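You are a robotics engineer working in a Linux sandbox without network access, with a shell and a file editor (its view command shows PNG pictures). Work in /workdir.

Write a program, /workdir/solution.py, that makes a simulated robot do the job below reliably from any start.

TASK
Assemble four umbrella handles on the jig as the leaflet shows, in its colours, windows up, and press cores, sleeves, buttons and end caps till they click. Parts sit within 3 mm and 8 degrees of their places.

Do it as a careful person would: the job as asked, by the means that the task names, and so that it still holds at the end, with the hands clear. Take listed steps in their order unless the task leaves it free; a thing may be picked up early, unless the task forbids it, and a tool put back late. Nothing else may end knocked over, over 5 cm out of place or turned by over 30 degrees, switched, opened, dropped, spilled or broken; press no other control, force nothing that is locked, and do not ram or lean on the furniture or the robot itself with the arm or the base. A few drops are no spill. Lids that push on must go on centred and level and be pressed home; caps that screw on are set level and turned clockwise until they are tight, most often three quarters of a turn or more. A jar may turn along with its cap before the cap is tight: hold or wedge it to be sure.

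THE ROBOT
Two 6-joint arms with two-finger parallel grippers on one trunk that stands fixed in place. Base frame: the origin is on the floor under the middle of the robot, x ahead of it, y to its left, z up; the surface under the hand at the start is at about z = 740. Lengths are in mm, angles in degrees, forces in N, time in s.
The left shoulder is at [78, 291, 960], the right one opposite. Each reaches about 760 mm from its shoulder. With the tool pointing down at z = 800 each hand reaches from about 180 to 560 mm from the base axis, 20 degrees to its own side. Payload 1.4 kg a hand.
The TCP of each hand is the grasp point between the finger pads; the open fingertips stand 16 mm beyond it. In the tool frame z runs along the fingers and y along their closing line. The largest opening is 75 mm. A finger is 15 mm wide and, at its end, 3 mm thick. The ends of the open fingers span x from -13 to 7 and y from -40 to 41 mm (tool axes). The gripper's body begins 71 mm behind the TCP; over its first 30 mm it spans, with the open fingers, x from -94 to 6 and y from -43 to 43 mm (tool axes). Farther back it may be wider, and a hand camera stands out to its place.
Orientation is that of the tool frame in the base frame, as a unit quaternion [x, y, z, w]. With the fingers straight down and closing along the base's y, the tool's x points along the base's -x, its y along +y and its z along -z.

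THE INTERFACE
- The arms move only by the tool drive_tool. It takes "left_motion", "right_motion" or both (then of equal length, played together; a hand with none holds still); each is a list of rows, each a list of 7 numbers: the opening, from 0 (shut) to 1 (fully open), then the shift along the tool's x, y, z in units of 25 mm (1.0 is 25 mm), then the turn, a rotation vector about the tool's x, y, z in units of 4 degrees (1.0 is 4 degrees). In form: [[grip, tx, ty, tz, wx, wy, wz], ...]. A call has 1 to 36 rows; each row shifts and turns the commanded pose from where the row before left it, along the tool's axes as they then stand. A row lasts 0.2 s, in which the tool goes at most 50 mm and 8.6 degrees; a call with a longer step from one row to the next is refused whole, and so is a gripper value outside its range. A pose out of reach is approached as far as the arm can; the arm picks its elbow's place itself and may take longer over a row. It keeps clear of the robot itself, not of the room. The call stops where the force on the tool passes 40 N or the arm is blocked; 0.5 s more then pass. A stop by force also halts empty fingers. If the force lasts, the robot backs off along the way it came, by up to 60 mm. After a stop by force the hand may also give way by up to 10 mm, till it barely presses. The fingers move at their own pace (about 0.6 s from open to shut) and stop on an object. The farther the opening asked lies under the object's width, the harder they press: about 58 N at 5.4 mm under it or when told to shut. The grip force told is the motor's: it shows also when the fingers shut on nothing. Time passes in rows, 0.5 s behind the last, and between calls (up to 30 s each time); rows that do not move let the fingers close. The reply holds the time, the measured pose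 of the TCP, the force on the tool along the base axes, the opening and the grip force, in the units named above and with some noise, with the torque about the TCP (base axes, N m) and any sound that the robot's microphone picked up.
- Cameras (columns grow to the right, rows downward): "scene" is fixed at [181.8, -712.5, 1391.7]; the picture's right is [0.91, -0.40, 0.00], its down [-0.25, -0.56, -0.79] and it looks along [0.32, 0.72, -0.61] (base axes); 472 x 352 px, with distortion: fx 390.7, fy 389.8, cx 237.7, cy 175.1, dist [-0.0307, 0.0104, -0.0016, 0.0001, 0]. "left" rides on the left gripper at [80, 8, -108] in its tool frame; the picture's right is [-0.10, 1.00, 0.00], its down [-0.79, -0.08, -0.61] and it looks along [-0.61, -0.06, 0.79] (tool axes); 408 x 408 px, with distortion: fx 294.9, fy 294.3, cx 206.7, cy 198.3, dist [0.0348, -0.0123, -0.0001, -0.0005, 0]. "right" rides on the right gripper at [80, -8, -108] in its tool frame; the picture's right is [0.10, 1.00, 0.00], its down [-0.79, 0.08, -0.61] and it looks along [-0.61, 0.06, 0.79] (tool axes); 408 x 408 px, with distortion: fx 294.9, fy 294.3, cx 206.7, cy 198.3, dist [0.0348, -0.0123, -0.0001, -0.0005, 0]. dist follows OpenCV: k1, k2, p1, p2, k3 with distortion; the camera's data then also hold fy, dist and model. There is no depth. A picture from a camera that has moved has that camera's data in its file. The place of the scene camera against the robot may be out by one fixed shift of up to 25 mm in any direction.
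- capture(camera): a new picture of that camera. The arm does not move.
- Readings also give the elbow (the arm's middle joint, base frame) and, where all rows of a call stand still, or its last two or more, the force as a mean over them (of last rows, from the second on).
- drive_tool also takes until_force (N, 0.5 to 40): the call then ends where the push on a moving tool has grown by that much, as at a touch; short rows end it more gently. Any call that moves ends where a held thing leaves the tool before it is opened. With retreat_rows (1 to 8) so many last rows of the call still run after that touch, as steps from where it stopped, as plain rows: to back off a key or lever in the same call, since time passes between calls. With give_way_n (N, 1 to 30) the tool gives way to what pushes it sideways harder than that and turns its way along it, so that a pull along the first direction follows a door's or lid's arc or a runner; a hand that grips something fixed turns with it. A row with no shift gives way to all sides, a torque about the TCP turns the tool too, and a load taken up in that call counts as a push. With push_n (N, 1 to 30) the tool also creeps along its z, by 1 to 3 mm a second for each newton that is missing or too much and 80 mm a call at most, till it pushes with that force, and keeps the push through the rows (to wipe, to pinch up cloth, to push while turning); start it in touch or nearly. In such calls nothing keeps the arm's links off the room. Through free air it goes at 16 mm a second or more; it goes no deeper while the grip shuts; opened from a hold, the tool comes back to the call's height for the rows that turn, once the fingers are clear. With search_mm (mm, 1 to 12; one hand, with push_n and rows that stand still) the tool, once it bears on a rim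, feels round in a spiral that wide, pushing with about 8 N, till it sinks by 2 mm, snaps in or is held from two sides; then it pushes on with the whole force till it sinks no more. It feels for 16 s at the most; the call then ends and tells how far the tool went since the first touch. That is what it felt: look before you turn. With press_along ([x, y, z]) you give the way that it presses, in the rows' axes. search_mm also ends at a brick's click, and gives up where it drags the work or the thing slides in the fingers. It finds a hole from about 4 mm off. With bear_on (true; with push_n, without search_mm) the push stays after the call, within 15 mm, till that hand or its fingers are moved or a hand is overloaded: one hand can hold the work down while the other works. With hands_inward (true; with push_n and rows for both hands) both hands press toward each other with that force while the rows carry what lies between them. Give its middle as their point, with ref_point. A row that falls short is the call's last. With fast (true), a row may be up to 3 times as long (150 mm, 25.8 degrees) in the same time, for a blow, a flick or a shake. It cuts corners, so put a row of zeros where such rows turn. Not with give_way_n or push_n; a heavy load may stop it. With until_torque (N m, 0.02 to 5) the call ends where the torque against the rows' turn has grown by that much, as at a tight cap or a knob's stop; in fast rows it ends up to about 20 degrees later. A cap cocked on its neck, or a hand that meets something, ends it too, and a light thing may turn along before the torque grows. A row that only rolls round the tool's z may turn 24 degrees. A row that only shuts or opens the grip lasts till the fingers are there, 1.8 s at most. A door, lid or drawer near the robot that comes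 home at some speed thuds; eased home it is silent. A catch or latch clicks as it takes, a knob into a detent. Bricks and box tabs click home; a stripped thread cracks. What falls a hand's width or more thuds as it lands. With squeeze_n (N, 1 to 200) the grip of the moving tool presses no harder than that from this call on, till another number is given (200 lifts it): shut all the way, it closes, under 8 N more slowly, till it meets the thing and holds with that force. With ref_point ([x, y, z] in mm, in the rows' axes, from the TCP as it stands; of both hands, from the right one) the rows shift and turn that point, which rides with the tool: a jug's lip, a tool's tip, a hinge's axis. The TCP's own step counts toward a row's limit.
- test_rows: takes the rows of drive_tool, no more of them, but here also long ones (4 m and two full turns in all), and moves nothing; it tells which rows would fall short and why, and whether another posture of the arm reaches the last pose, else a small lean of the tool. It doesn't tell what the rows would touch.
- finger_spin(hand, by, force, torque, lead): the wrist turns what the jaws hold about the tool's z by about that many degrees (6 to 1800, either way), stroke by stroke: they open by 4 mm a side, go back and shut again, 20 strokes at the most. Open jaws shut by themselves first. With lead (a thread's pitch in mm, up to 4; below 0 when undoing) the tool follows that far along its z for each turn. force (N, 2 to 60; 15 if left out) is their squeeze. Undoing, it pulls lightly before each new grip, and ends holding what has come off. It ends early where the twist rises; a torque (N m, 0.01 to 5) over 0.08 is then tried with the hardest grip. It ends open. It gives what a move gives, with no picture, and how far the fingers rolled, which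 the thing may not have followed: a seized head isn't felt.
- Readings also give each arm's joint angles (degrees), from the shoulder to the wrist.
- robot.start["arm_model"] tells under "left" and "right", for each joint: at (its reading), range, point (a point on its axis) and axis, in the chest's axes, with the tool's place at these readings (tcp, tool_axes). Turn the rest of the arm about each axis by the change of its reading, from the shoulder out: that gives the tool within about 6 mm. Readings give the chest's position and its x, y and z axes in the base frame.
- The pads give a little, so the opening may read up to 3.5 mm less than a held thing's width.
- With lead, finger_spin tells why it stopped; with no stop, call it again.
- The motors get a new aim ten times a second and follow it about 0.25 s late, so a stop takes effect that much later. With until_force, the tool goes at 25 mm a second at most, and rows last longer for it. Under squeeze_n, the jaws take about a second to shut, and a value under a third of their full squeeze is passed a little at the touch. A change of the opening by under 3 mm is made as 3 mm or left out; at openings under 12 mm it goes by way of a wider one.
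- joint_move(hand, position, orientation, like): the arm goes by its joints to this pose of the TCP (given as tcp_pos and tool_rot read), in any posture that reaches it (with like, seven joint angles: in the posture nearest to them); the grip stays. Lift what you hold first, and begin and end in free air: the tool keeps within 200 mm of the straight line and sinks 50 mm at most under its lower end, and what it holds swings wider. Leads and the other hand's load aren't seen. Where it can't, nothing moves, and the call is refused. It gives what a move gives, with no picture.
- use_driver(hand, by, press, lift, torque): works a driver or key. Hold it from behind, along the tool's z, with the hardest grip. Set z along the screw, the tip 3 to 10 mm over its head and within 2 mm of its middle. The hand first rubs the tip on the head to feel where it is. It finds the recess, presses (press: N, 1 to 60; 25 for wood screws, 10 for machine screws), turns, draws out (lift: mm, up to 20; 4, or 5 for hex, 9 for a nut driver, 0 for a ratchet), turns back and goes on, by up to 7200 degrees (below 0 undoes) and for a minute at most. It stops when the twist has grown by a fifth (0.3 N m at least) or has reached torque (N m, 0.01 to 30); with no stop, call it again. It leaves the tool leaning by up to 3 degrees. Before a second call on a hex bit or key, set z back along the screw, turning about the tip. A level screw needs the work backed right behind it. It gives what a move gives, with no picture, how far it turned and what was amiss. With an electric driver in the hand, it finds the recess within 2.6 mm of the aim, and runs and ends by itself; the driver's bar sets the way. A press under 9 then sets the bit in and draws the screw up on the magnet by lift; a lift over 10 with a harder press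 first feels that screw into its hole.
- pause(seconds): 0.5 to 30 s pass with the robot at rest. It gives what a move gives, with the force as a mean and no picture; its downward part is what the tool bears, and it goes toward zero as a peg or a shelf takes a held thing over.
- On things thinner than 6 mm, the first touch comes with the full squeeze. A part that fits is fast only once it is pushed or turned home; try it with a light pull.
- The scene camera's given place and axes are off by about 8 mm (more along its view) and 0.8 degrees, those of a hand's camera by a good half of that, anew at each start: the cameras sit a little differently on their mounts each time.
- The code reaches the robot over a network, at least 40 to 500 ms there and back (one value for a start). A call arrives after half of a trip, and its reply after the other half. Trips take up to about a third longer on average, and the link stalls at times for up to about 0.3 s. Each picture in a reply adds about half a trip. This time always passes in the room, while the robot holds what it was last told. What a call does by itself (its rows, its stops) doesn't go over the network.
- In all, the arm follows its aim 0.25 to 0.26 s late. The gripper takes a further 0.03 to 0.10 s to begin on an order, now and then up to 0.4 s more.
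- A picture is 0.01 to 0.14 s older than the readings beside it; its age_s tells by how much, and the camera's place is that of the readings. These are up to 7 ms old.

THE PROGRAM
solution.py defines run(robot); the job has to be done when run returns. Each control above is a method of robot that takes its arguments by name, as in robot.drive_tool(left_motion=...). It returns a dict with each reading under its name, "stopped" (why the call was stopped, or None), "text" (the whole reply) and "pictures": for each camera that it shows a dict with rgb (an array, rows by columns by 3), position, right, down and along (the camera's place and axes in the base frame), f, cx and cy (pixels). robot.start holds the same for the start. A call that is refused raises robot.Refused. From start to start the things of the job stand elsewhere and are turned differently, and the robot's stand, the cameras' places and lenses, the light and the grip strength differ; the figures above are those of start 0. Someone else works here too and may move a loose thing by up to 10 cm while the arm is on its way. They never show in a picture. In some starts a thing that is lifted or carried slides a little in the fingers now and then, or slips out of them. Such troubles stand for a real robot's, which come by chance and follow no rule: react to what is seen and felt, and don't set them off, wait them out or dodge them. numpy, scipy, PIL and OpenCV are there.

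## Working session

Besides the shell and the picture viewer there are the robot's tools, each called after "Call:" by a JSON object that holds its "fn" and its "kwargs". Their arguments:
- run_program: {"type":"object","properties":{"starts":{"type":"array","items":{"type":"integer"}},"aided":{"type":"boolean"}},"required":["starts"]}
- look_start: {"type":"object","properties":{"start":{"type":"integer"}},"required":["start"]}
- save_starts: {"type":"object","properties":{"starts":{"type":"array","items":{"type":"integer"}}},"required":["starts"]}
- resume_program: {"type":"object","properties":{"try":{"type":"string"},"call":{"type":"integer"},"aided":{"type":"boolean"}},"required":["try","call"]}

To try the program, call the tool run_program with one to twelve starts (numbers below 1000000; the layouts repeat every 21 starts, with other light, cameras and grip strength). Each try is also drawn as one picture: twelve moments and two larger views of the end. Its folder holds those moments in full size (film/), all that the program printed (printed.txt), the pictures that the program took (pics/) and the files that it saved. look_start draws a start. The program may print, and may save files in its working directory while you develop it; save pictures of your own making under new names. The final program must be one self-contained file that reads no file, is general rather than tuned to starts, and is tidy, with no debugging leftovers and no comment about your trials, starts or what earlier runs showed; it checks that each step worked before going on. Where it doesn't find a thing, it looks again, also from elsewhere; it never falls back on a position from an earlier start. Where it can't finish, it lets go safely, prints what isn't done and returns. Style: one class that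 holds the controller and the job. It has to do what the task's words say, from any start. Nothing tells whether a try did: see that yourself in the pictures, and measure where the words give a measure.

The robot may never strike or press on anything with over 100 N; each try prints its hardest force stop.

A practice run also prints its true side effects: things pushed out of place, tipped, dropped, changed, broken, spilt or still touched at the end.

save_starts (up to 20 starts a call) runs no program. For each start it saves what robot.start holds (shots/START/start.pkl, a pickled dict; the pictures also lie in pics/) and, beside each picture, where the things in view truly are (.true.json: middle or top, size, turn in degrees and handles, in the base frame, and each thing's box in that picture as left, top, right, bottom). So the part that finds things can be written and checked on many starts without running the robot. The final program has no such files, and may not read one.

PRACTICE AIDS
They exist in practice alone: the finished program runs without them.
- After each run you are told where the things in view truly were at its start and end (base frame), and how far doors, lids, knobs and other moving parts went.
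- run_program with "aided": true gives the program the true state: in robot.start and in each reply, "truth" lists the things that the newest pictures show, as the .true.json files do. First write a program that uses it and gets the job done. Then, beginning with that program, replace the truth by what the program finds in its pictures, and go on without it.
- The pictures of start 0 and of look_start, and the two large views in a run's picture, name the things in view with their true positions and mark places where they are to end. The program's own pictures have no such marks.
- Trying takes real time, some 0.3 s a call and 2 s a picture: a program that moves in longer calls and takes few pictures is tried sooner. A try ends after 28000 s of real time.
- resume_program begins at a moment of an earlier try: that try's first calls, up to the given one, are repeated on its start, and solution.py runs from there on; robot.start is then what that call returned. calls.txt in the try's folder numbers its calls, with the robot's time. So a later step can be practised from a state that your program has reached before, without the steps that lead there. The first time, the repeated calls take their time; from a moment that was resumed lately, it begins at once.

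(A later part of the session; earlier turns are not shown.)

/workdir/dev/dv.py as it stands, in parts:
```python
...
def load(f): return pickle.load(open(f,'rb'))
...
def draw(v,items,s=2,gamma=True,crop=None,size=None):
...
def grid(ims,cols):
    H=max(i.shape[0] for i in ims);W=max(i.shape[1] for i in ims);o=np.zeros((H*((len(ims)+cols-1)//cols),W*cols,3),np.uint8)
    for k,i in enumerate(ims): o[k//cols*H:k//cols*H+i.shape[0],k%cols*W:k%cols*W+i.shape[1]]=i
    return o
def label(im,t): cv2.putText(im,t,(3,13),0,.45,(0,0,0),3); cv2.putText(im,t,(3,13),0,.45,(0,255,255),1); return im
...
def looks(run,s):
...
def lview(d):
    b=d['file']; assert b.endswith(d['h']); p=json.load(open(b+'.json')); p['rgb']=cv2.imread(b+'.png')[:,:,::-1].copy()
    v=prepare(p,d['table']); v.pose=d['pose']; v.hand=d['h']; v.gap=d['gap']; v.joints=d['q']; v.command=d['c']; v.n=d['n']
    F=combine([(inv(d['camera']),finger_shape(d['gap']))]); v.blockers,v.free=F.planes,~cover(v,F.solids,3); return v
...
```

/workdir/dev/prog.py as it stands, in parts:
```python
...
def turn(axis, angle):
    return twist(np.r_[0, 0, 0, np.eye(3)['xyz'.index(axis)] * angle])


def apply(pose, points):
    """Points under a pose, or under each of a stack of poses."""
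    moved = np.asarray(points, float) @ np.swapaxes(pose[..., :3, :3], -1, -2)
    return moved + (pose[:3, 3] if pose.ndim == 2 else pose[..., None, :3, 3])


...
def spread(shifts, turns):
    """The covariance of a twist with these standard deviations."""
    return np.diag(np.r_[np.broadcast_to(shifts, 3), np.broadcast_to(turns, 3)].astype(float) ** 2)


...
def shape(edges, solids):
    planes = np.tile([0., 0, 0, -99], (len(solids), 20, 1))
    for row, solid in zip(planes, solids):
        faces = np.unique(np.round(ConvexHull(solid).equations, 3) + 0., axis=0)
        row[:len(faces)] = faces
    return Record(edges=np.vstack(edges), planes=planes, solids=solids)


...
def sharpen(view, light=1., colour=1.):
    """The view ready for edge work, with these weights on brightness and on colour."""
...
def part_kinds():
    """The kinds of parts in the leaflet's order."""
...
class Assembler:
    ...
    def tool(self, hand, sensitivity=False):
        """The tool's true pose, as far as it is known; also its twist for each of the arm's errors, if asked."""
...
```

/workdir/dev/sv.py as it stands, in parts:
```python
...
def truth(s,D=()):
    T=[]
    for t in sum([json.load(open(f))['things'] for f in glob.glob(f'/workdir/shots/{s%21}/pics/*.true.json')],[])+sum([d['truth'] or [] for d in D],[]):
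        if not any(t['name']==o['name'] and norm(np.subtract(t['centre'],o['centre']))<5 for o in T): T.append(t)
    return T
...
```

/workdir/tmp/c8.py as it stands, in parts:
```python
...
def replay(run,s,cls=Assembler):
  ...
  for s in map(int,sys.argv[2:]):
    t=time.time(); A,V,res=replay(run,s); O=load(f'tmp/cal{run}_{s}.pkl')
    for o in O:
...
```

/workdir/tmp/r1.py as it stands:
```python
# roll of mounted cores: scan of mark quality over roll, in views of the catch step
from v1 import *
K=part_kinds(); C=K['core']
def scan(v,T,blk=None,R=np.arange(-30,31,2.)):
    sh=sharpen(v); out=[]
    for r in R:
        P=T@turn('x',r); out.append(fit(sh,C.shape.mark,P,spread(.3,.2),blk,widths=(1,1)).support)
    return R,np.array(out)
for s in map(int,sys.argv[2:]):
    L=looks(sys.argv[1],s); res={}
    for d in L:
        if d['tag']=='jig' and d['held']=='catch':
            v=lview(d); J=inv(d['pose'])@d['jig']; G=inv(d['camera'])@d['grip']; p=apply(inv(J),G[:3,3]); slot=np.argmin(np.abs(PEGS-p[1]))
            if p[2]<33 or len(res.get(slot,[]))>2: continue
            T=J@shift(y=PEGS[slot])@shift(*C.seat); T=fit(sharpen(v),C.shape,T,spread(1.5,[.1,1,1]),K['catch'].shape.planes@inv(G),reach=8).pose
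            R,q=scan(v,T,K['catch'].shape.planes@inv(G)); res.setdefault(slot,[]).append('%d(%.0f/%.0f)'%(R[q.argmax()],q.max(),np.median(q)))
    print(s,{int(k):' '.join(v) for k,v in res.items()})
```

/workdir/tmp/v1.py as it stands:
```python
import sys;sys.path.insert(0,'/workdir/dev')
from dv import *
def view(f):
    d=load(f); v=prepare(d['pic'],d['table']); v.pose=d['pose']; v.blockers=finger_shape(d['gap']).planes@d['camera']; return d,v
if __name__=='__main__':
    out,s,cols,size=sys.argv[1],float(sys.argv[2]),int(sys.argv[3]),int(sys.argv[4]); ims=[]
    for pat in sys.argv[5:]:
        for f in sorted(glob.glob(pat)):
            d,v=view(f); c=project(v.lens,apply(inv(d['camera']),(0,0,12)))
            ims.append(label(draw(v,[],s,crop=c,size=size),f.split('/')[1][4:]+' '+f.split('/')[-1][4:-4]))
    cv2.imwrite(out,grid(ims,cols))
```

```bash
cd /workdir && cat > tmp/h1.py <<'EOF'
from v1 import *
from sv import truth
from collections import Counter,defaultdict
C=defaultdict(Counter)
for s in range(20):
    for t in truth(s):
        n=t['name'].split()[-1]
        C[n][(t['centre'][2],t.get('tilt'))]+=1
for n in C: print(n,sorted(C[n].items(),key=lambda kv:(kv[0][0],kv[0][1] or 0)))
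K=part_kinds()
for k in K.values(): print(k.name,[round(r[2,3],1) for r in k.rests],[round(r[2,3],1) for r in k.leaning])
print(truth(0)[:30])
EOF
python tmp/h1.py
```

```text
catch [((751.0, 90), 2), ((753.0, 0), 70), ((761.0, 0), 6)]
core [((767.0, 90), 80)]
sleeve [((770.0, 90), 80)]
button [((744.0, 0), 58), ((744.0, 180), 2), ((746.0, 90), 2), ((748.0, 90), 2), ((752.0, 0), 7), ((754.0, 0), 3), ((758.0, 50), 1), ((762.0, 0), 1)]
cap [((770.0, 90), 6)]
core [np.float64(16.4)] []
catch [np.float64(12.9), np.float64(6.2), np.float64(11.3)] []
sleeve [np.float64(18.8)] []
button [np.float64(3.9), np.float64(5.3), np.float64(7.9)] [np.float64(6.4), np.float64(6.8), np.float64(8.5)]
cap [np.float64(19.4)] []
[{'name': 'beige catch', 'centre': [616.0, 19.0, 753.0], 'size': [17.0, 23.0, 26.0], 'yaw': 52.0, 'tilt': 0, 'foot_top_z': [740.0, 766.0], 'box': [267, 171, 275, 181]}, {'name': 'beige catch', 'centre': [355.0, -44.0, 753.0], 'size': [17.0, 23.0, 26.0], 'yaw': -135.0, 'tilt': 0, 'foot_top_z': [740.0, 766.0], 'box': [182, 212, 192, 224]}, {'name': 'beige catch', 'centre': [635.0, -330.0, 753.0], 'size': [17.0, 23.0, 26.0], 'yaw': -26.0, 'tilt': 0, 'foot_top_z': [740.0, 766.0], 'box': [353, 260, 363, 273]}, {'name': 'beige catch', 'centre': [497.0, 8.0, 761.0], 'size': [17.0, 23.0, 26.0], 'yaw': 150.0, 'tilt': 0, 'foot_top_z': [748.0, 774.0], 'box': [229, 183, 236, 193]}, {'name': 'sprung core', 'centre': [351.0, -144.0, 767.0], 'size': [34.0, 34.0, 54.0], 'yaw': 177.0, 'tilt': 90, 'foot_top_z': [750.0, 784.0], 'box': [186, 233, 213, 252]}, {'name': 'sprung core', 'centre': [348.0, -206.0, 767.0], 'size': [34.0, 34.0, 54.0], 'yaw': 177.0, 'tilt': 90, 'foot_top_z': [750.0, 784.0], 'box': [195, 254, 222, 273]}, {'name': 'sprung core', 'centre': [345.0, -268.0, 767.0], 'size':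 [34.0, 34.0, 54.0], 'yaw': 177.0, 'tilt': 90, 'foot_top_z': [750.0, 784.0], 'box': [203, 276, 233, 297]}, {'name': 'sprung core', 'centre': [341.0, -330.0, 767.0], 'size': [34.0, 34.0, 54.0], 'yaw': 177.0, 'tilt': 90, 'foot_top_z': [750.0, 784.0], 'box': [214, 301, 244, 324]}, {'name': 'black grip sleeve', 'centre': [336.0, 396.0, 770.0], 'size': [40.0, 39.0, 84.0], 'yaw': 167.0, 'tilt': 90, 'foot_top_z': [750.0, 790.0], 'box': [123, 121, 149, 134]}, {'name': 'blue grip sleeve', 'centre': [363.0, 517.0, 770.0], 'size': [40.0, 39.0, 84.0], 'yaw': 167.0, 'tilt': 90, 'foot_top_z': [750.0, 790.0], 'box': [124, 105, 150, 114]}, {'name': 'pink grip sleeve', 'centre': [349.0, 456.0, 770.0], 'size': [40.0, 39.0, 84.0], 'yaw': 167.0, 'tilt': 90, 'foot_top_z': [750.0, 790.0], 'box': [123, 112, 149, 124]}, {'name': 'teal grip sleeve', 'centre': [322.0, 335.0, 770.0], 'size': [40.0, 39.0, 84.0], 'yaw': 167.0, 'tilt': 90, 'foot_top_z': [750.0, 790.0], 'box': [123, 131, 151, 147]}, {'name': 'red button', 'centre': [415.0, -322.0, 744.0], 'size': [17.0, 12.0, 8.0], 'yaw': -58.0, 'tilt': 180, 'foot_top_z': [740.0, 749.0], 'box': [257, 299, 267, 309]}, {'name': 'white button', 'centre': [357.0, -4.0, 744.0], 'size': [17.0, 12.0, 8.0], 'yaw': 171.0, 'tilt': 0, 'foot_top_z': [740.0, 749.0], 'box': [179, 208, 186, 214]}, {'name': 'black button', 'centre': [412.0, -166.0, 744.0], 'size': [17.0, 12.0, 8.0], 'yaw': 124.0, 'tilt': 0, 'foot_top_z': [740.0, 749.0], 'box': [224, 245, 234, 253]}, {'name': 'yellow button', 'centre': [431.0, 58.0, 744.0], 'size': [17.0, 12.0, 8.0], 'yaw': -56.0, 'tilt': 0, 'foot_top_z': [740.0, 749.0], 'box': [199, 186, 206, 192]}]
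```

View /workdir/start0/pics/000_scene.png

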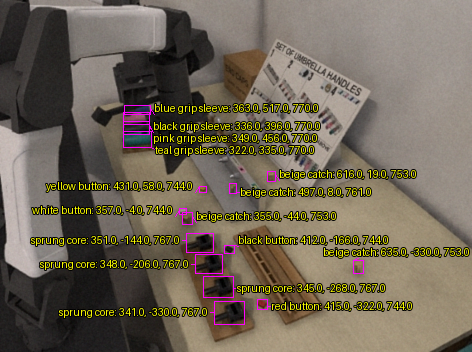

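```bash
cd /workdir && cat > tmp/c9.py <<'EOF'
from c8 import *
out=[]
run=sys.argv[1]
for s in map(int,sys.argv[2:]):
    A,V,res=replay(run,s); O=load(f'tmp/cal{run}_{s}.pkl')
    for o in O:
        a=A.arms[o['h']]; a.joints=a.anchor=o['q']; a.command=o['c']; P=A.tool(o['h'])@a.camera
        for m in o['M']:
            if m['name']!='jig':
                p=apply(P,m['rel'][:3,3]); d=p-P[:3,3]; r=norm(d); lev={'core':766.8,'sleeve':769.8,'cap':770}.get(m['name'],m['true'][2]+(.2 if m['name']=='button' else -.1))
                q=P[:3,3]+d*(lev-P[2,3])/d[2]
                out.append((s,m['name'],r,(p-m['true'])@d/r,norm((q-m['true'])[:2]),norm((p-m['true'])[:2]),tuple(m['true']),o['h']))
pickle.dump(out,open(f'tmp/dep{run}.pkl','wb'))
EOF
(python tmp/c9.py 025 28 31 36 38 39 40 29 43 37 27 &  python tmp/c9.py 024 0 11 21 32 14 3 13 5 9 4; wait); cat > tmp/c10.py <<'EOF'
from v1 import *
D=load('tmp/dep025.pkl')+load('tmp/dep024.pkl')
for k in ('core','sleeve','cap','catch','button'):
    for lo,hi in ((0,150),(150,175),(175,210),(210,260),(260,340)):
        X=np.array([d[2:6] for d in D if d[1]==k and lo<=d[2]<hi])
        if len(X)>5: print(k,lo,len(X),'depth err mean %.1f sd %.1f'%(X[:,1].mean(),X[:,1].std()),'xy on floor %.1f/%.1f'%tuple(np.percentile(X[:,2],[50,95])),'xy raw %.1f/%.1f'%tuple(np.percentile(X[:,3],[50,95])))
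EOF
python tmp/c10.py
```

```text
core 0 57 depth err mean -1.7 sd 1.9 xy on floor 1.9/17.0 xy raw 1.7/5.0
core 150 77 depth err mean -0.9 sd 1.6 xy on floor 1.6/9.6 xy raw 1.6/4.2
core 175 78 depth err mean -0.3 sd 1.4 xy on floor 1.3/4.5 xy raw 1.5/3.1
core 210 188 depth err mean 1.0 sd 1.5 xy on floor 1.5/4.4 xy raw 1.6/3.5
core 260 279 depth err mean 1.5 sd 2.2 xy on floor 2.1/4.1 xy raw 2.2/4.9
sleeve 0 35 depth err mean -0.6 sd 1.2 xy on floor 1.1/3.6 xy raw 1.2/2.5
sleeve 150 75 depth err mean -1.1 sd 1.3 xy on floor 1.4/3.2 xy raw 1.4/2.7
sleeve 175 94 depth err mean -1.4 sd 2.1 xy on floor 1.5/3.5 xy raw 1.3/2.9
sleeve 210 125 depth err mean -1.3 sd 2.3 xy on floor 1.3/3.5 xy raw 1.4/3.6
sleeve 260 444 depth err mean -1.0 sd 2.6 xy on floor 1.6/4.0 xy raw 1.8/3.9
cap 210 7 depth err mean 3.1 sd 3.6 xy on floor 2.4/3.8 xy raw 1.8/5.6
cap 260 95 depth err mean 2.4 sd 2.5 xy on floor 2.3/4.1 xy raw 1.9/4.3
catch 0 80 depth err mean -1.0 sd 1.9 xy on floor 1.9/5.8 xy raw 1.4/3.8
catch 150 97 depth err mean -1.0 sd 2.6 xy on floor 1.9/5.1 xy raw 1.5/5.2
catch 175 104 depth err mean -0.7 sd 2.1 xy on floor 1.6/4.0 xy raw 1.2/3.7
catch 210 304 depth err mean -0.5 sd 2.8 xy on floor 1.7/4.3 xy raw 1.6/4.5
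catch 260 293 depth err mean 1.4 sd 3.8 xy on floor 1.8/4.9 xy raw 2.3/6.1
button 0 59 depth err mean -0.5 sd 2.7 xy on floor 1.7/4.3 xy raw 1.6/4.8
button 150 103 depth err mean -0.0 sd 3.3 xy on floor 1.4/3.9 xy raw 1.8/3.9
button 175 99 depth err mean -0.4 sd 3.2 xy on floor 1.4/3.2 xy raw 1.6/3.6
button 210 325 depth err mean 1.4 sd 4.5 xy on floor 1.3/4.3 xy raw 1.9/5.5
button 260 415 depth err mean 1.8 sd 5.2 xy on floor 1.9/5.1 xy raw 2.8/7.5
```

```bash
cd /workdir && cat > tmp/r2.py <<'EOF'
# in-hand roll scan for cores and sleeves
from v1 import *
K=part_kinds()
def scan(v,T,mark,R=np.arange(-48,49,3.)):
    sh=sharpen(v); F=[fit(sh,mark,T@turn('x',r),spread(.4,[1,.3,.3]),widths=(1.4,1,1)) for r in R]
    return R,np.array([f.support*(1-.25/max(f.quality,.01)) for f in F]),np.array([f.quality for f in F])
ims=[]; name=sys.argv[2]
for s in map(int,sys.argv[3:]):
    L=looks(sys.argv[1],s); last=-99; line=''
    for d in L:
        if d['tag']=='grip' and d['held']==name:
            if d['n']-last>12: cnt=0; line+=' | '
            last=d['n']; cnt+=1
            if cnt>3: continue
            v=lview(d); G=inv(d['camera'])@d['grip']; R,q,Q=scan(v,G,K[name].shape.mark)
            if cnt==1: line+='[%d] p%.0f '%(d['n'],np.degrees(np.arcsin(d['grip'][2,0])))
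            line+='%d(%.0f/%.0f) '%(R[q.argmax()],q.max(),np.max(q[np.abs(R-R[q.argmax()])>8]))
            if cnt==2: ims.append(label(draw(v,[(G,K[name].shape.mark)],2,size=240),'%d %d p%.0f'%(s,d['n'],np.degrees(np.arcsin(d['grip'][2,0])))))
    print(s,line)
cv2.imwrite('tmp/o.png',grid(ims[:24],6))
EOF
python tmp/r2.py 025 core 28 40 31 29 36 38 39 43 37 27; python tmp/r1.py 025 28 40 31 29 36 38 39 43 37 27
```

```text
28  | [159] p7 0(1/-3) 0(0/-4) 0(-1/-3)  | [212] p49 12(4/4) -30(5/4) -3(6/5)  | [242] p46 -3(7/6) -21(7/7)  | [293] p0 -48(-0/-1) -48(-1/-1) -45(-0/-1)  | [338] p12 0(2/0) 0(1/-2) 0(0/-2)  | [429] p4 42(-2/-3) -48(-1/-1) 48(-2/-2) 
40  | [169] p25 -18(8/1) -18(9/1) -18(8/2)  | [214] p1 48(-2/-3)  | [235] p29 -3(9/2) -3(9/3) -3(10/3)  | [285] p30 3(8/2) 3(9/4) 3(7/2)  | [327] p12 0(1/-3) 0(-1/-2) 3(-0/-3) 
31  | [189] p24 -3(5/2) 0(5/0) 0(3/1)  | [249] p46 -21(8/5) -15(8/4)  | [280] p46 -18(8/4) -21(8/6)  | [328] p41 0(8/8) 9(7/7) 9(7/5)  | [375] p18 0(1/-2) 3(3/-2) 3(2/-3)  | [429] p12 0(3/-3) 0(1/-3) 0(1/-3) 
29  | [269] p50 -48(-0/-0) -3(1/1) 3(0/0)  | [408] p29 3(11/7) 3(12/3) 3(12/5)  | [480] p26 0(4/-1) 0(4/-0) 0(4/-1)  | [558] p13 0(4/-4)  | [581] p28 3(11/4) 3(13/4) 3(11/5)  | [621] p13 0(6/-3) 0(4/-2) 0(3/-3)  | [664] p6 0(5/-3) 0(2/-3) 3(2/-2) 
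36  | [229] p23 -3(8/2) 0(6/1) -3(6/-1)  | [340] p34 -3(9/7) 3(8/5) -3(9/6)  | [404] p30 3(11/3) 3(10/5) 3(9/5)  | [457] p17 0(4/-3) 0(5/-2) 0(6/-2) 
38  | [172] p19 3(4/-1)  | [196] p5 48(-0/-1) -42(-1/-4) -39(-1/-5)  | [246] p24 3(6/1) 3(6/2) 3(7/3)  | [300] p11 0(3/-2) 3(3/-2) 0(3/-2)  | [346] p6 0(-1/-3) 3(-1/-3) 0(0/-3) 
39  | [128] p28 -3(14/3) -3(13/4) -3(14/3)  | [176] p35 3(10/5) 3(10/5) 3(8/4)  | [226] p25 3(5/1) 3(5/2) 3(4/2)  | [272] p24 3(5/1) 3(4/3) 3(4/1) 
43  | [211] p17 0(8/-3) 0(7/-3) 0(7/-3)  | [257] p34 -3(8/4) -6(8/6) -9(7/6)  | [307] p29 3(8/2) 3(9/3) 3(9/3)  | [410] p12 0(4/-3) 0(4/1) 0(5/-3) 
37  | [245] p37 0(6/3) -9(7/2) -9(7/5)  | [299] p24 3(3/-1) 3(2/1) 6(3/0)  | [348] p19 0(1/-3) 3(-0/-2) 0(1/-2)  | [396] p18 0(1/-4) 0(0/-3) 0(-0/-4) 
27  | [156] p18 0(6/-3) 0(4/-0) 0(5/-0)  | [206] p12 0(-1/-4)  | [226] p24 3(2/-2) 3(2/-2) 3(3/-1)  | [278] p8 45(-2/-4) -48(-1/-2) 45(-2/-3)  | [324] p14 6(3/1) 6(1/-0) 6(2/0) 
28 {0: '-10(18/8) -10(15/7) -22(12/8)', 1: '0(16/8)', 2: '2(12/7) 2(11/7)', 3: '0(14/7)'}
40 {0: '-18(26/7) -16(10/7) -18(26/7)', 1: '-4(21/8)', 2: '0(20/8) 2(14/7)', 3: '0(22/9) 0(17/8) 0(17/7)'}
31 {0: '-8(23/9) -10(18/7)', 1: '-2(19/9) 0(10/7)', 2: '0(20/9) 2(14/7)'}
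29 {0: '4(24/9) 4(20/8)', 1: '2(13/7) 2(19/8)', 2: '0(20/8)'}
36 {0: '0(24/8) 0(20/6)', 1: '4(24/10) 4(16/7)', 2: '4(22/9) 4(16/7)', 3: '0(24/9) 2(15/7)'}
38 {0: '2(19/8) 2(15/7)', 1: '2(17/8)', 2: '2(18/8)', 3: '-4(20/8) -4(15/7)'}
39 {0: '-2(22/9) -4(14/7)', 1: '2(14/8) -2(12/7)', 2: '2(21/8) 4(16/7)'}
43 {0: '0(23/9) 0(17/7)', 1: '-2(25/9)', 2: '2(14/8)', 3: '0(15/7)'}
37 {0: '-4(20/8) -4(15/7)', 1: '0(18/9) 2(13/7)', 2: '-2(11/7) -2(13/7)', 3: '0(18/8) 2(12/7)'}
27 {0: '2(24/9) 2(16/7)', 1: '4(18/10)', 2: '0(21/8)', 3: '4(15/7) 4(10/7)'}
```

View /workdir/tmp/o.png

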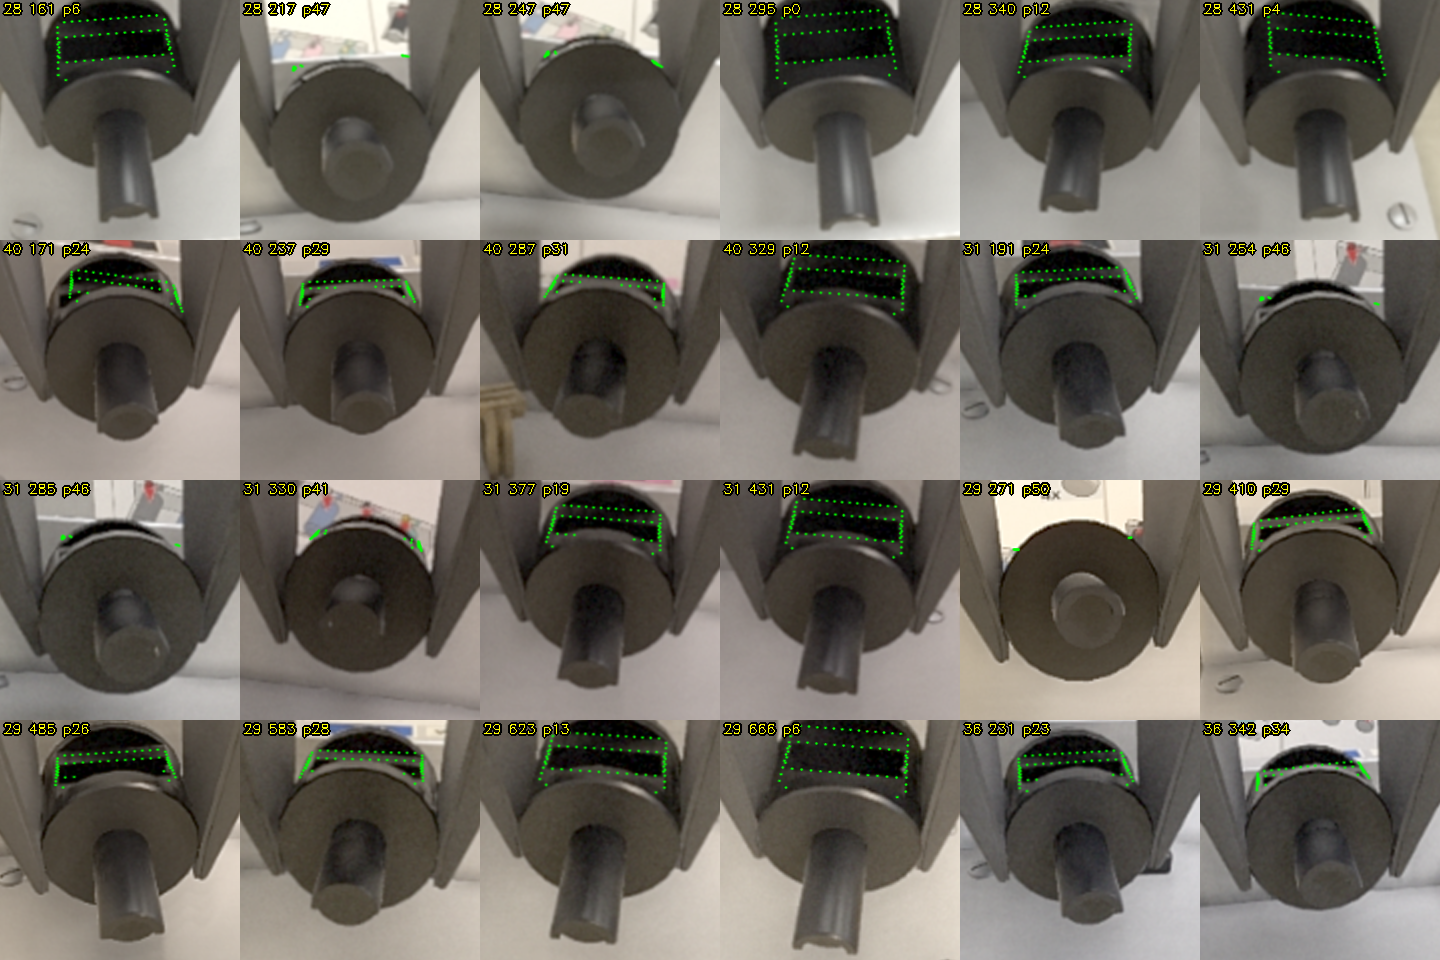

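```bash
cd /workdir && for s in 28 31; do echo "#### $s"; awk '/^== core 0/{f=1} /^== core 1/{f=0} f' runs/025_start$s/out.txt | cut -c1-190 | head -48; done
```

```text
#### 28
== core 0  call 142 t 240 cpu 32 MB 294
  inspect[142+5] black core (279 -151 767) yaw 7 tilt 1 s0.88 -> (280 -150 770) yaw 7 tilt 1 s0.89 | true sprung core (277 -155 767) yaw -173.0 tilt 90
  pick[147] left cost 1.3 w 33.2 open 47.2 [ 4.7  0.   6.6  0.  -6.   0. ] tool [ 0. -5.  7.]
   locate[150] core Q 0.53 [ 0.05 -2.68  2.85 -0.74  0.21  1.29]  | true sprung core (277 -155 767) yaw -173.0 tilt 90
   locate[152] core Q 0.54 [-0.62 -0.99  0.52  0.11 -0.8   0.11]  | true sprung core (277 -155 767) yaw -173.0 tilt 90
   locate[154] core Q 0.57 [-0.31 -0.12  0.72 -0.04 -0.74 -0.06]  | true sprung core (277 -155 767) yaw -173.0 tilt 90
   settle 0.57 in 2
   grip[159] gap 33.3 Q 0.45 [-0.11 -0.04 -0.68  0.57 -0.51 -0.28] 
  mount[159]
   grip[161] gap 33.3 Q 0.46 [-0.19 -0.03 -0.56 -0.14 -0.57 -0.25] 
   jig[161] True Q 0.72 [ 4.89  0.67 -1.02  0.07 -0.13  0.14]
   grip[164] gap 33.3 Q 0.44 [-0.28 -0.01 -0.47  0.51 -0.6  -0.24] 
   jig[164] True Q 0.69 [-0.6  -1.11 -0.41  0.    0.08 -0.14]
   grip[166] gap 33.3 Q 0.42 [-0.25 -0.02 -0.49  0.31 -0.66 -0.21] 
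   jig[166] True Q 0.72 [ 0.38  0.21 -0.12 -0.03  0.    0.08]
   settle 0.80 in 3
   grip[170] gap 33.3 Q 0.42 [-0.31 -0.02 -0.44  0.47 -0.69 -0.24] 
   jig[170] True Q 0.73 [ 0.32  0.31  0.15  0.   -0.03  0.03]
   settle 0.73 in 0
   slide 11.7 (0.2 0.0) r[ 0.1 -0.2 -0.1] -> 8.0 (0.1 0.1) r[ 0.1  0.8 -0. ]
   nudge (2.2, 1.3) 1.5 (-0.4 0.3) r[-0.2 -0.4  0. ]
  entered[172] [0.   0.25]
  press[186] False at [21.06  8.14  2.18] of 19.9 [ 0.59  1.06 -0.02]
   settle 0.70 in 3
  press[210] False at [ 32.5    3.36 -12.56] of 26.2 [ 1.79 -1.11  0.67]
   grip[212] gap 33.3 Q 0.30 [ 0.03  0.19 -0.41 -0.71  0.1   0.01] 
   jig[212] True Q 0.70 [-1.22  0.22 -3.31 -0.16  0.49  0.07]
   settle 1.31 in 4
   grip[217] gap 33.3 Q 0.30 [-5.31 -1.77 -0.34 -3.28 -2.3   1.57] SLID
   jig[217] True Q 0.72 [-0.48  0.11 -0.75  0.01  0.2   0.02]
   settle 1.31 in 4
   slide 13.1 (0.1 0.5) r[-0.6  0.9 -0.3] -> 11.9 (1.0 -7.2) r[-0.2  3.1 -0.4]
   nudge (2.2, 1.3) 11.9 (1.1 -7.3) r[-0.3  3.1 -0.5]
   grip[225] gap 33.3 Q 0.57 [-3.56  2.84 -3.67 11.88  0.9  -2.25] SLID
   jig[225] True Q 0.68 [-0.71  0.19 -0.9   0.01  0.23  0.05]
   settle 3.43 in 4
   slide 12.9 (0.7 1.6) r[0.4 0.5 0.3] -> 6.0 (0.2 1.3) r[0.6 0.6 0.1]
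  entered[230] [0.   0.25]
   slide 6.0 (0.2 1.3) r[0.6 0.6 0.1] -> 6.1 (0.1 0.9) r[-0.1  0.8 -0.3]
   nudge (2.5, 1.5) 6.1 (0.3 0.9) r[-0.3  0.8 -0.3]
   slide 6.1 (0.3 0.9) r[-0.3  0.8 -0.3] -> 6.6 (-0.3 0.8) r[-0.2  0.8 -0.4]
   nudge (3.0, 3.0) 6.1 (0.6 0.8) r[-0.3  0.8 -0.3]
   slide 6.1 (0.6 0.8) r[-0.3  0.8 -0.3] -> 6.2 (-0.5 1.1) r[-0.3  0.8 -0.4]
   nudge (3.5, 4.5) 6.1 (0.4 0.6) r[-0.4  0.9 -0.2]
   slide 6.1 (0.4 0.6) r[-0.4  0.9 -0.2] -> 6.5 (-0.5 0.8) r[-0.3  0.8 -0.4]
   nudge (4.0, 6.0) 6.2 (0.4 0.8) r[-0.4  0.9 -0.2]
   slide 6.2 (0.4 0.8) r[-0.4  0.9 -0.2] -> 6.1 (-0.6 0.9) r[-0.3  0.8 -0.4]
   nudge (4.5, 7.5) 6.1 (0.5 0.8) r[-0.5  0.9 -0.3]
#### 31
== core 0  call 168 t 658 cpu 425 MB 295
  inspect[168+5] black core (356 -153 762) yaw -3 tilt 3 s0.91 -> (355 -153 763) yaw -2 tilt 1 s0.89 | true sprung core (359 -147 767) yaw -180.0 tilt 90
  pick[173] left cost 3.3 w 33.2 open 47.2 [  2.9   0.    5.    0.  -24.    0. ] tool [ -1. -23.  -2.]
   locate[176] core Q 0.63 [ 2.77 -0.83  6.93 -0.32 -1.02  0.32]  | true sprung core (359 -147 767) yaw -180.0 tilt 90
   locate[178] core Q 0.56 [-0.5  -0.53  0.15  0.45  0.47  0.07]  | true sprung core (359 -147 767) yaw -180.0 tilt 90
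   locate[180] core Q 0.44 [-2.17 -0.46  1.1   0.24  0.42 -0.07]  | true sprung core (359 -147 767) yaw -180.0 tilt 90
   settle 0.21 in 6
   grip[189] gap 33.2 Q 0.47 [0.19 0.07 1.17 2.58 0.21 0.17] 
  mount[189]
   grip[191] gap 33.2 Q 0.47 [ 0.46 -0.16  0.91  1.13  0.77 -0.2 ] 
   jig[191] True Q 0.71 [-1.58  0.93 -2.78  0.46  0.34 -0.05]
   grip[194] gap 33.2 Q 0.47 [ 0.3  -0.05  1.07  2.29  0.36  0.05] 
   jig[194] True Q 0.71 [-0.15  0.89 -0.52  0.12  0.11  0.08]
   grip[196] gap 33.2 Q 0.48 [ 0.3  -0.1   1.01  1.84  0.35 -0.05] 
   jig[196] True Q 0.71 [-0.15  0.85 -0.55  0.04  0.11  0.1 ]
   settle 1.00 in 1
   grip[198] gap 33.2 Q 0.47 [ 0.29 -0.13  0.99  1.63  0.35 -0.1 ] 
   jig[198] True Q 0.70 [-0.23 -0.07  0.06  0.02  0.01  0.01]
   settle 1.19 in 4
   slide 12.8 (-0.2 0.4) r[-0.8  0.4 -0.2] -> 3.7 (-0.1 0.5) r[-0.6  0.4 -0.4]
  entered[203] [0.   0.25]
   slide 3.7 (-0.1 0.5) r[-0.6  0.4 -0.4] -> 4.2 (-1.0 -0.1) r[-0.2  1.2 -0.4]
   nudge (2.5, 1.5) 4.0 (0.1 -0.5) r[-0.1  1.3 -0.1]
   slide 4.0 (0.1 -0.5) r[-0.1  1.3 -0.1] -> 3.8 (1.0 -0.6) r[ 0.1  1.5 -0. ]
   nudge (3.0, 3.0) 4.1 (0.4 -0.7) r[-0.1  1.6 -0. ]
   slide 4.1 (0.4 -0.7) r[-0.1  1.6 -0. ] -> 3.5 (0.2 -0.6) r[ 0.   1.5 -0.2]
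   nudge (3.5, 4.5) 4.2 (0.6 -0.8) r[-0.1  1.7 -0.2]
   slide 4.2 (0.6 -0.8) r[-0.1  1.7 -0.2] -> 3.5 (-1.0 -0.3) r[ 0.4  1.3 -0.2]
   nudge (4.0, 6.0) 3.9 (0.8 -0.3) r[0.4 1.5 0.1]
  press[226] False at [24.69  6.98 -6.98] of 21.0 [ 0.17  0.2  -0.65]
   settle 0.80 in 1
  press[247] False at [ 32.5    6.5  -11.26] of 25.4 [1.81 1.11 0.02]
   grip[249] gap 33.4 Q 0.41 [ 0.19  0.14 -0.36  4.7   0.37  0.27] 
   jig[249] True Q 0.70 [-1.32  0.5  -3.34  0.39  0.45  0.12]
   settle 1.47 in 4
   grip[254] gap 33.4 Q 0.41 [ 0.12  0.16 -0.34  4.12  0.53  0.38] 
   jig[254] True Q 0.65 [ 0.56  1.15 -0.26  0.02  0.02  0.21]
   settle 1.89 in 4
   slide 9.0 (-0.2 0.8) r[1.7 0.1 0.9] -> 7.0 (0.9 0.0) r[2.  0.9 1. ]
   nudge (2.2, 1.3) 5.7 (1.6 0.8) r[2.2 0.7 1.1]
  entered[260] [0.   0.25]
   slide 5.7 (1.6 0.8) r[2.2 0.7 1.1] -> 2.0 (1.8 0.4) r[0.5 0.8 0.2]
  press[278] False at [ 32.5    3.36 -12.56] of 25.7 [ 0.98 -0.84  0.07]
   grip[280] gap 33.4 Q 0.42 [ 0.5   0.08 -0.48  5.01  0.49  0.43] 
   jig[280] True Q 0.66 [-1.19 -0.14 -1.83  0.25  0.29 -0.02]
   settle 1.90 in 4
   grip[285] gap 33.4 Q 0.40 [ 0.5   0.03 -0.55  5.37  0.23  0.41] 
   jig[285] True Q 0.75 [ 0.82  0.57  0.92 -0.02 -0.15  0.12]
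```

```bash
cd /workdir && for s in 28 31; do echo "#### $s"; awk '/^== core 0/{f=1} /^== catch 0/{f=0} f' runs/025_start$s/out.txt | grep -E "^==|press|Trying|REPLY|MOUNT|pick|STAGED|entered" | cut -c1-190 ; done; grep -hE "press\[" runs/025_start*/out.txt | awk '{print $2}' | sort | uniq -c; for s in 28 31 36 38 39 40 29 43 37 27; do echo -n "$s: "; awk '/^== /{k=substr($2,1,3) $3} /press\[/{gsub(/\[|\]/," "); printf "%s:%s%.0f ", k, ($3=="True"?"":"x"), $5}' runs/025_start$s/out.txt; echo; done
```

```text
#### 28
== core 0  call 142 t 240 cpu 32 MB 294
  pick[147] left cost 1.3 w 33.2 open 47.2 [ 4.7  0.   6.6  0.  -6.   0. ] tool [ 0. -5.  7.]
  entered[172] [0.   0.25]
  press[186] False at [21.06  8.14  2.18] of 19.9 [ 0.59  1.06 -0.02]
  press[210] False at [ 32.5    3.36 -12.56] of 26.2 [ 1.79 -1.11  0.67]
  entered[230] [0.   0.25]
  entered[252] [0.   0.25]
   [276] REPLY heard: snap
  press[277] True at [29.15  0.   -5.83] of 24.8 [1.85 0.98 0.75]
  MOUNTED core 0 clicks 1
== core 1  call 280 t 441 cpu 36 MB 297
  pick[284] left cost 1.9 w 33.2 open 47.2 [ 5.4  0.   7.   0.  -0.   0. ] tool [-0.  1.  7.]
  entered[307] [0.   0.25]
   [317] REPLY heard: snap
  press[318] True at [20.95  0.   -0.  ] of 21.0 [ 1.44 -0.57  0.17]
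  MOUNTED core 1 clicks 2
== core 2  call 321 t 492 cpu 37 MB 297
  pick[326] right cost 1.5 w 33.2 open 47.2 [  4.1  -1.1   6.   10.  -12.   -1. ] tool [ 11. -10.   6.]
  entered[356] [0.   0.25]
   [369] REPLY heard: snap
  press[370] True at [24. -0.  0.] of 27.3 [1.8  1.05 0.06]
  MOUNTED core 2 clicks 3
== core 3  call 373 t 558 cpu 39 MB 297
  pick[377] right cost 0.7 w 33.2 open 47.2 [  4.1   0.    6.1   0.  -12.    0. ] tool [  1. -10.   6.]
Trying again: the fingers do not get round the core
   in pick < fit_part < persist call 389
== core 3  call 391 t 583 cpu 40 MB 297
  pick[395] right cost 3.3 w 33.2 open 47.2 [ 4.7 -1.1  6.5 10.  -6.  -0.5] tool [10. -4.  7.]
Trying again: the fingers do not get round the core
   in pick < fit_part < persist call 407
== core 3  call 409 t 607 cpu 40 MB 297
  pick[413] left cost 5.9 w 33.2 open 47.2 [  4.7   1.1   6.5 -10.   -6.    0.5] tool [-10.  -6.   8.]
  entered[441] [0.   0.25]
   [451] REPLY heard: snap
  press[452] True at [22. -0. -0.] of 24.2 [ 2.86  0.07 -0.2 ]
  MOUNTED core 3 clicks 4
#### 31
== core 0  call 168 t 658 cpu 425 MB 295
  pick[173] left cost 3.3 w 33.2 open 47.2 [  2.9   0.    5.    0.  -24.    0. ] tool [ -1. -23.  -2.]
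  entered[203] [0.   0.25]
  press[226] False at [24.69  6.98 -6.98] of 21.0 [ 0.17  0.2  -0.65]
  press[247] False at [ 32.5    6.5  -11.26] of 25.4 [1.81 1.11 0.02]
  entered[260] [0.   0.25]
  press[278] False at [ 32.5    3.36 -12.56] of 25.7 [ 0.98 -0.84  0.07]
  entered[292] [0.   0.25]
   [308] REPLY heard: snap
  press[309] True at [33.52  2.6  -9.71] of 25.7 [2.14 0.79 0.  ]
  MOUNTED core 0 clicks 1
== core 1  call 312 t 862 cpu 429 MB 302
  pick[317] right cost 3.8 w 33.2 open 47.2 [  1.7   0.    2.8   0.  -42.    0. ] tool [ -0. -42.  -1.]
  entered[346] [0.   0.25]
   [357] REPLY heard: snap
  press[358] True at [22.  0. -0.] of 34.6 [2.36 0.45 1.38]
  MOUNTED core 1 clicks 2
== core 2  call 361 t 933 cpu 431 MB 302
  pick[365] right cost 6.0 w 33.2 open 47.2 [  3.5   0.    5.6   0.  -18.    0. ] tool [ -3. -18.   0.]
  entered[401] [0.  0.5]
   [411] REPLY heard: snap
  press[412] True at [22. -0.  0.] of 25.5 [ 3.12 -0.24 -0.3 ]
  MOUNTED core 2 clicks 3
== core 3  call 415 t 1011 cpu 433 MB 302
  pick[419] right cost 1.4 w 33.2 open 47.2 [  4.1   0.    6.1   0.  -12.    0. ] tool [ -0. -11.  -1.]
  entered[440] [0.   0.25]
   [453] REPLY heard: snap
  press[454] True at [25.78 -5.16 -0.  ] of 22.8 [ 1.74 -0.12 -0.23]
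  MOUNTED core 3 clicks 4
     37 False
    102 True
28: cor0:x21 cor0:x32 cor0:29 cor1:21 cor2:24 cor3:22 sle1:21 sle2:18 sle3:14 but1:x32 but1:x32 
31: cor0:x25 cor0:x32 cor0:x32 cor0:34 cor1:22 cor2:22 cor3:26 sle0:x23 sle0:26 sle1:20 sle2:x32 sle2:22 but0:16 but1:x28 but1:x30 but2:x14 but2:x3 
36: cor0:x22 cor0:32 cor1:26 cor2:24 cor3:20 sle0:x21 sle0:32 sle1:23 sle2:18 sle3:16 but0:35 but1:20 
38: cor0:23 cor1:24 cor2:28 cor3:23 sle0:24 sle1:25 sle2:24 sle3:26 but0:24 but1:x30 but1:x30 but2:16 but3:x14 but3:x6 cap0:20 cap2:18 
39: cor0:18 cor1:26 cor2:26 cor3:27 sle0:14 sle1:24 sle2:16 
40: cor0:22 cor1:24 cor2:26 cor3:20 sle1:22 sle2:25 sle3:x31 sle3:x32 sle3:x35 sle3:x35 sle3:18 but1:x30 but1:x30 
29: cor0:x27 cor0:26 cor1:20 cor2:20 cor3:22 sle0:16 
43: cor0:20 cor1:22 cor2:22 cor3:24 sle0:x21 sle0:31 sle1:22 sle2:23 sle3:x29 sle3:x32 sle3:x32 sle3:x32 sle3:24 but0:30 but1:18 but2:14 but3:34 cap0:21 cap1:20 cap2:22 cap3:30 
37: cor0:26 cor1:22 cor2:22 cor3:26 sle0:16 sle1:20 sle2:22 sle3:24 but0:18 but1:26 but2:24 but3:24 cap0:27 cap1:24 cap2:22 cap3:16 
27: cor0:22 cor1:26 cor2:24 cor3:20 sle0:14 sle1:x29 sle1:x32 sle1:20 sle2:14 sle3:24 but0:34 but1:16 but2:34 but3:x8 but3:x10 but3:x8 but3:x16 cap0:20 cap1:25 cap2:24 
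```

```bash
cd /workdir && for s in 28 31 38 40 27 43 36; do echo "#### $s"; awk '/^== button 0/{f=1} /^== cap 0/{f=0} f' runs/025_start$s/out.txt | grep -E "press\[|BUTTON|poke|REPLY.*(stop|block)" | cut -c1-150 | head -24; done
```

```text
#### 28
#### 31
   poke [ 0.56 -0.42  0.45]
  press[1248] True at [16. -0.  0.] of 35.0 [-0.66  1.02 -1.54]
  BUTTON[1235] True  | true red button (493 190 804) yaw 1.0 tilt 3 seat [488.56 183.08 802.84]
   poke [-1.03 -0.72 -1.2 ]
  press[1316] False at [28. -0.  0.] of 35.0 [ 3.08  1.36 -2.36]
  BUTTON[1294] False  | true white button (498 111 805) yaw 1.0 tilt 18 seat [487.87 102.54 802.91]
   poke [ 0.43 -1.65 -9.19]
   [1340] REPLY stopped in row 1 (right hand): the arm was blocked (hand on something outside); the commanded pose is now the measured one
  press[1341] False at [30.  0. -0.] of 35.0 [-0.17 -2.47 -1.08]
  BUTTON[1318] False  | true white button (507 113 806) yaw 3.0 tilt 10 seat [487.03 102.39 802.9 ]
   poke [-9.26 -6.21 -3.01]
  press[2101] False at [14.  0. -0.] of 35.0 [-45.44 -33.75 -50.62]
  BUTTON[2086] False  | true black button (495 29 804) yaw -180.0 tilt 1 seat [485.38  23.3  802.85]
   poke [-9.16 -7.94 -1.97]
  press[2113] False at [ 3.  0. -0.] of 35.0 [-19.21 -15.67 -22.56]
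  BUTTON[2103] False  | true black button (494 29 804) yaw 175.0 tilt 7 seat [485.73  23.51 802.87]
#### 38
   poke [ 2.07 -1.05  1.35]
  press[897] True at [24. -0. -0.] of 35.0 [-0.3  -1.57 -1.69]
  BUTTON[879] True  | true red button (494 141 804) yaw 180.0 tilt 2 seat [493.79 130.88 802.9 ]
   poke [-0.62  0.07 -0.06]
  press[964] False at [30. -0. -0.] of 35.0 [-1.14  1.97  0.72]
  BUTTON[941] False  | true white button (494 59 804) yaw 0.0 tilt 3 seat [491.42  52.65 802.88]
   poke [-0.89 -1.44 -0.6 ]
  press[989] False at [30. -0. -0.] of 35.0 [-0.6  -2.69 -0.44]
  BUTTON[966] False  | true white button (493 60 804) yaw -1.0 tilt 4 seat [491.3   52.73 802.87]
   [1065] REPLY the left forearm leant on something, up to 33 N | stopped in row 6 (left hand): the arm was blocked (forearm on something outside); th
   [1074] REPLY the left forearm leant on something, up to 23 N | stopped in row 14 (left hand): the arm was blocked (forearm on something outside); t
   [1235] REPLY the left forearm leant on something, up to 36 N | stopped in row 8 (left hand): the arm was blocked; the commanded pose is now the mea
   poke [ 3.25 -2.47  1.6 ]
  press[1346] True at [16.  0.  0.] of 35.0 [-0.03 -0.38 -2.39]
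  BUTTON[1332] True  | true black button (494 -20 804) yaw 0.0 tilt 3 seat [487.31 -29.35 802.85]
   poke [11.2   5.4  -5.18]
  press[1614] False at [14. -0.  0.] of 30.2 [  6.9  -14.56  -6.06]
  BUTTON[1599] False  | true yellow button (494 -100 804) yaw -179.0 tilt 2 seat [ 482.19 -112.3   802.84]
   poke [ 8.07 -0.41 -2.18]
  press[1627] False at [ 6. -0. -0.] of 34.9 [-10.47 -12.07 -15.88]
  BUTTON[1616] False  | true yellow button (493 -99 804) yaw -178.0 tilt 2 seat [ 482.2  -112.22  802.84]
#### 40
#### 27
   poke [-0.7   0.18  1.61]
  press[971] True at [34. -0.  0.] of 35.0 [-0.28  0.62 -2.29]
  BUTTON[947] True  | true red button (443 190 804) yaw 0.0 tilt 1 seat [436.37 191.83 802.78]
   poke [ 1.13 -0.49  1.73]
  press[1054] True at [16. -0.  0.] of 35.0 [-0.23 -0.03 -2.62]
  BUTTON[1041] True  | true white button (444 109 804) yaw 0.0 tilt 2 seat [436.59 111.82 802.8 ]
   poke [ 0.14 -0.69  1.77]
  press[1143] True at [34.32  5.94 -3.43] of 35.0 [ 0.14 -0.81 -2.3 ]
  BUTTON[1115] True  | true black button (445 30 804) yaw -180.0 tilt 4 seat [436.79  31.69 802.82]
   poke [1.73 0.47 0.04]
  press[1341] False at [ 8.  0. -0.] of 35.0 [  0.58  -9.05 -12.57]
  BUTTON[1332] False  | true yellow button (445 -46 804) yaw 176.0 tilt 16 seat [437.61 -47.97 802.78]
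   poke [0.22 0.08 0.08]
  press[1356] False at [10. -0.  0.] of 35.0 [  0.63  -9.81 -14.08]
  BUTTON[1343] False  | true yellow button (445 -47 804) yaw 176.0 tilt 16 seat [437.63 -47.99 802.78]
   poke [-0.08 -3.79 -1.09]
  press[1673] False at [ 8. -0. -0.] of 35.0 [  3.96 -12.62  -8.07]
  BUTTON[1661] False  | true yellow button (445 -51 803) yaw 180.0 tilt 176 seat [437.37 -48.12 802.76]
   poke [ 5.63 -3.64 -1.04]
   [1690] REPLY stopped in row 1 (right hand): the force on the tool passed its limit at 40 N (the readings are from after the stop); the commanded po
  press[1691] False at [16.  0.  0.] of 35.0 [ -0.33 -13.06 -16.29]
  BUTTON[1675] False  | true yellow button (444 -51 803) yaw 180.0 tilt 174 seat [437.36 -48.12 802.76]
#### 43
   poke [-1.11  0.47  1.39]
  press[1363] True at [30. -0. -0.] of 35.0 [ 0.08 -1.46 -2.35]
  BUTTON[1343] True  | true red button (494 240 804) yaw 0.0 tilt 0 seat [491.42 238.89 802.8 ]
   poke [-0.42  1.04  1.13]
  press[1451] True at [18. -0. -0.] of 35.0 [-0.12 -0.29 -2.  ]
  BUTTON[1437] True  | true white button (493 160 804) yaw -180.0 tilt 3 seat [490.91 158.9  802.79]
   poke [-1.34 -1.72 -0.68]
  press[1509] True at [14.  0.  0.] of 35.0 [ 0.83  0.74 -0.84]
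  BUTTON[1496] True  | true black button (494 80 804) yaw 1.0 tilt 2 seat [489.12  80.04 802.75]
   poke [-2.23 -0.34 -0.92]
  press[1578] True at [34.  0.  0.] of 35.0 [ 0.72 -2.01 -0.99]
  BUTTON[1553] True  | true yellow button (494 0 804) yaw 180.0 tilt 2 seat [490.13   0.6  802.75]
#### 36
   poke [-1.59  0.57  1.48]
  press[1302] True at [34.83  3.48  0.  ] of 35.0 [-0.15 -0.34 -1.22]
  BUTTON[1277] True  | true red button (495 240 804) yaw 0.0 tilt 2 seat [498.46 217.3  802.85]
   poke [ 1.96 -0.3   1.22]
  press[1405] True at [20.  0.  0.] of 35.0 [-0.6  -0.02 -2.32]
  BUTTON[1389] True  | true white button (493 159 804) yaw 179.0 tilt 2 seat [495.31 137.18 802.84]
```

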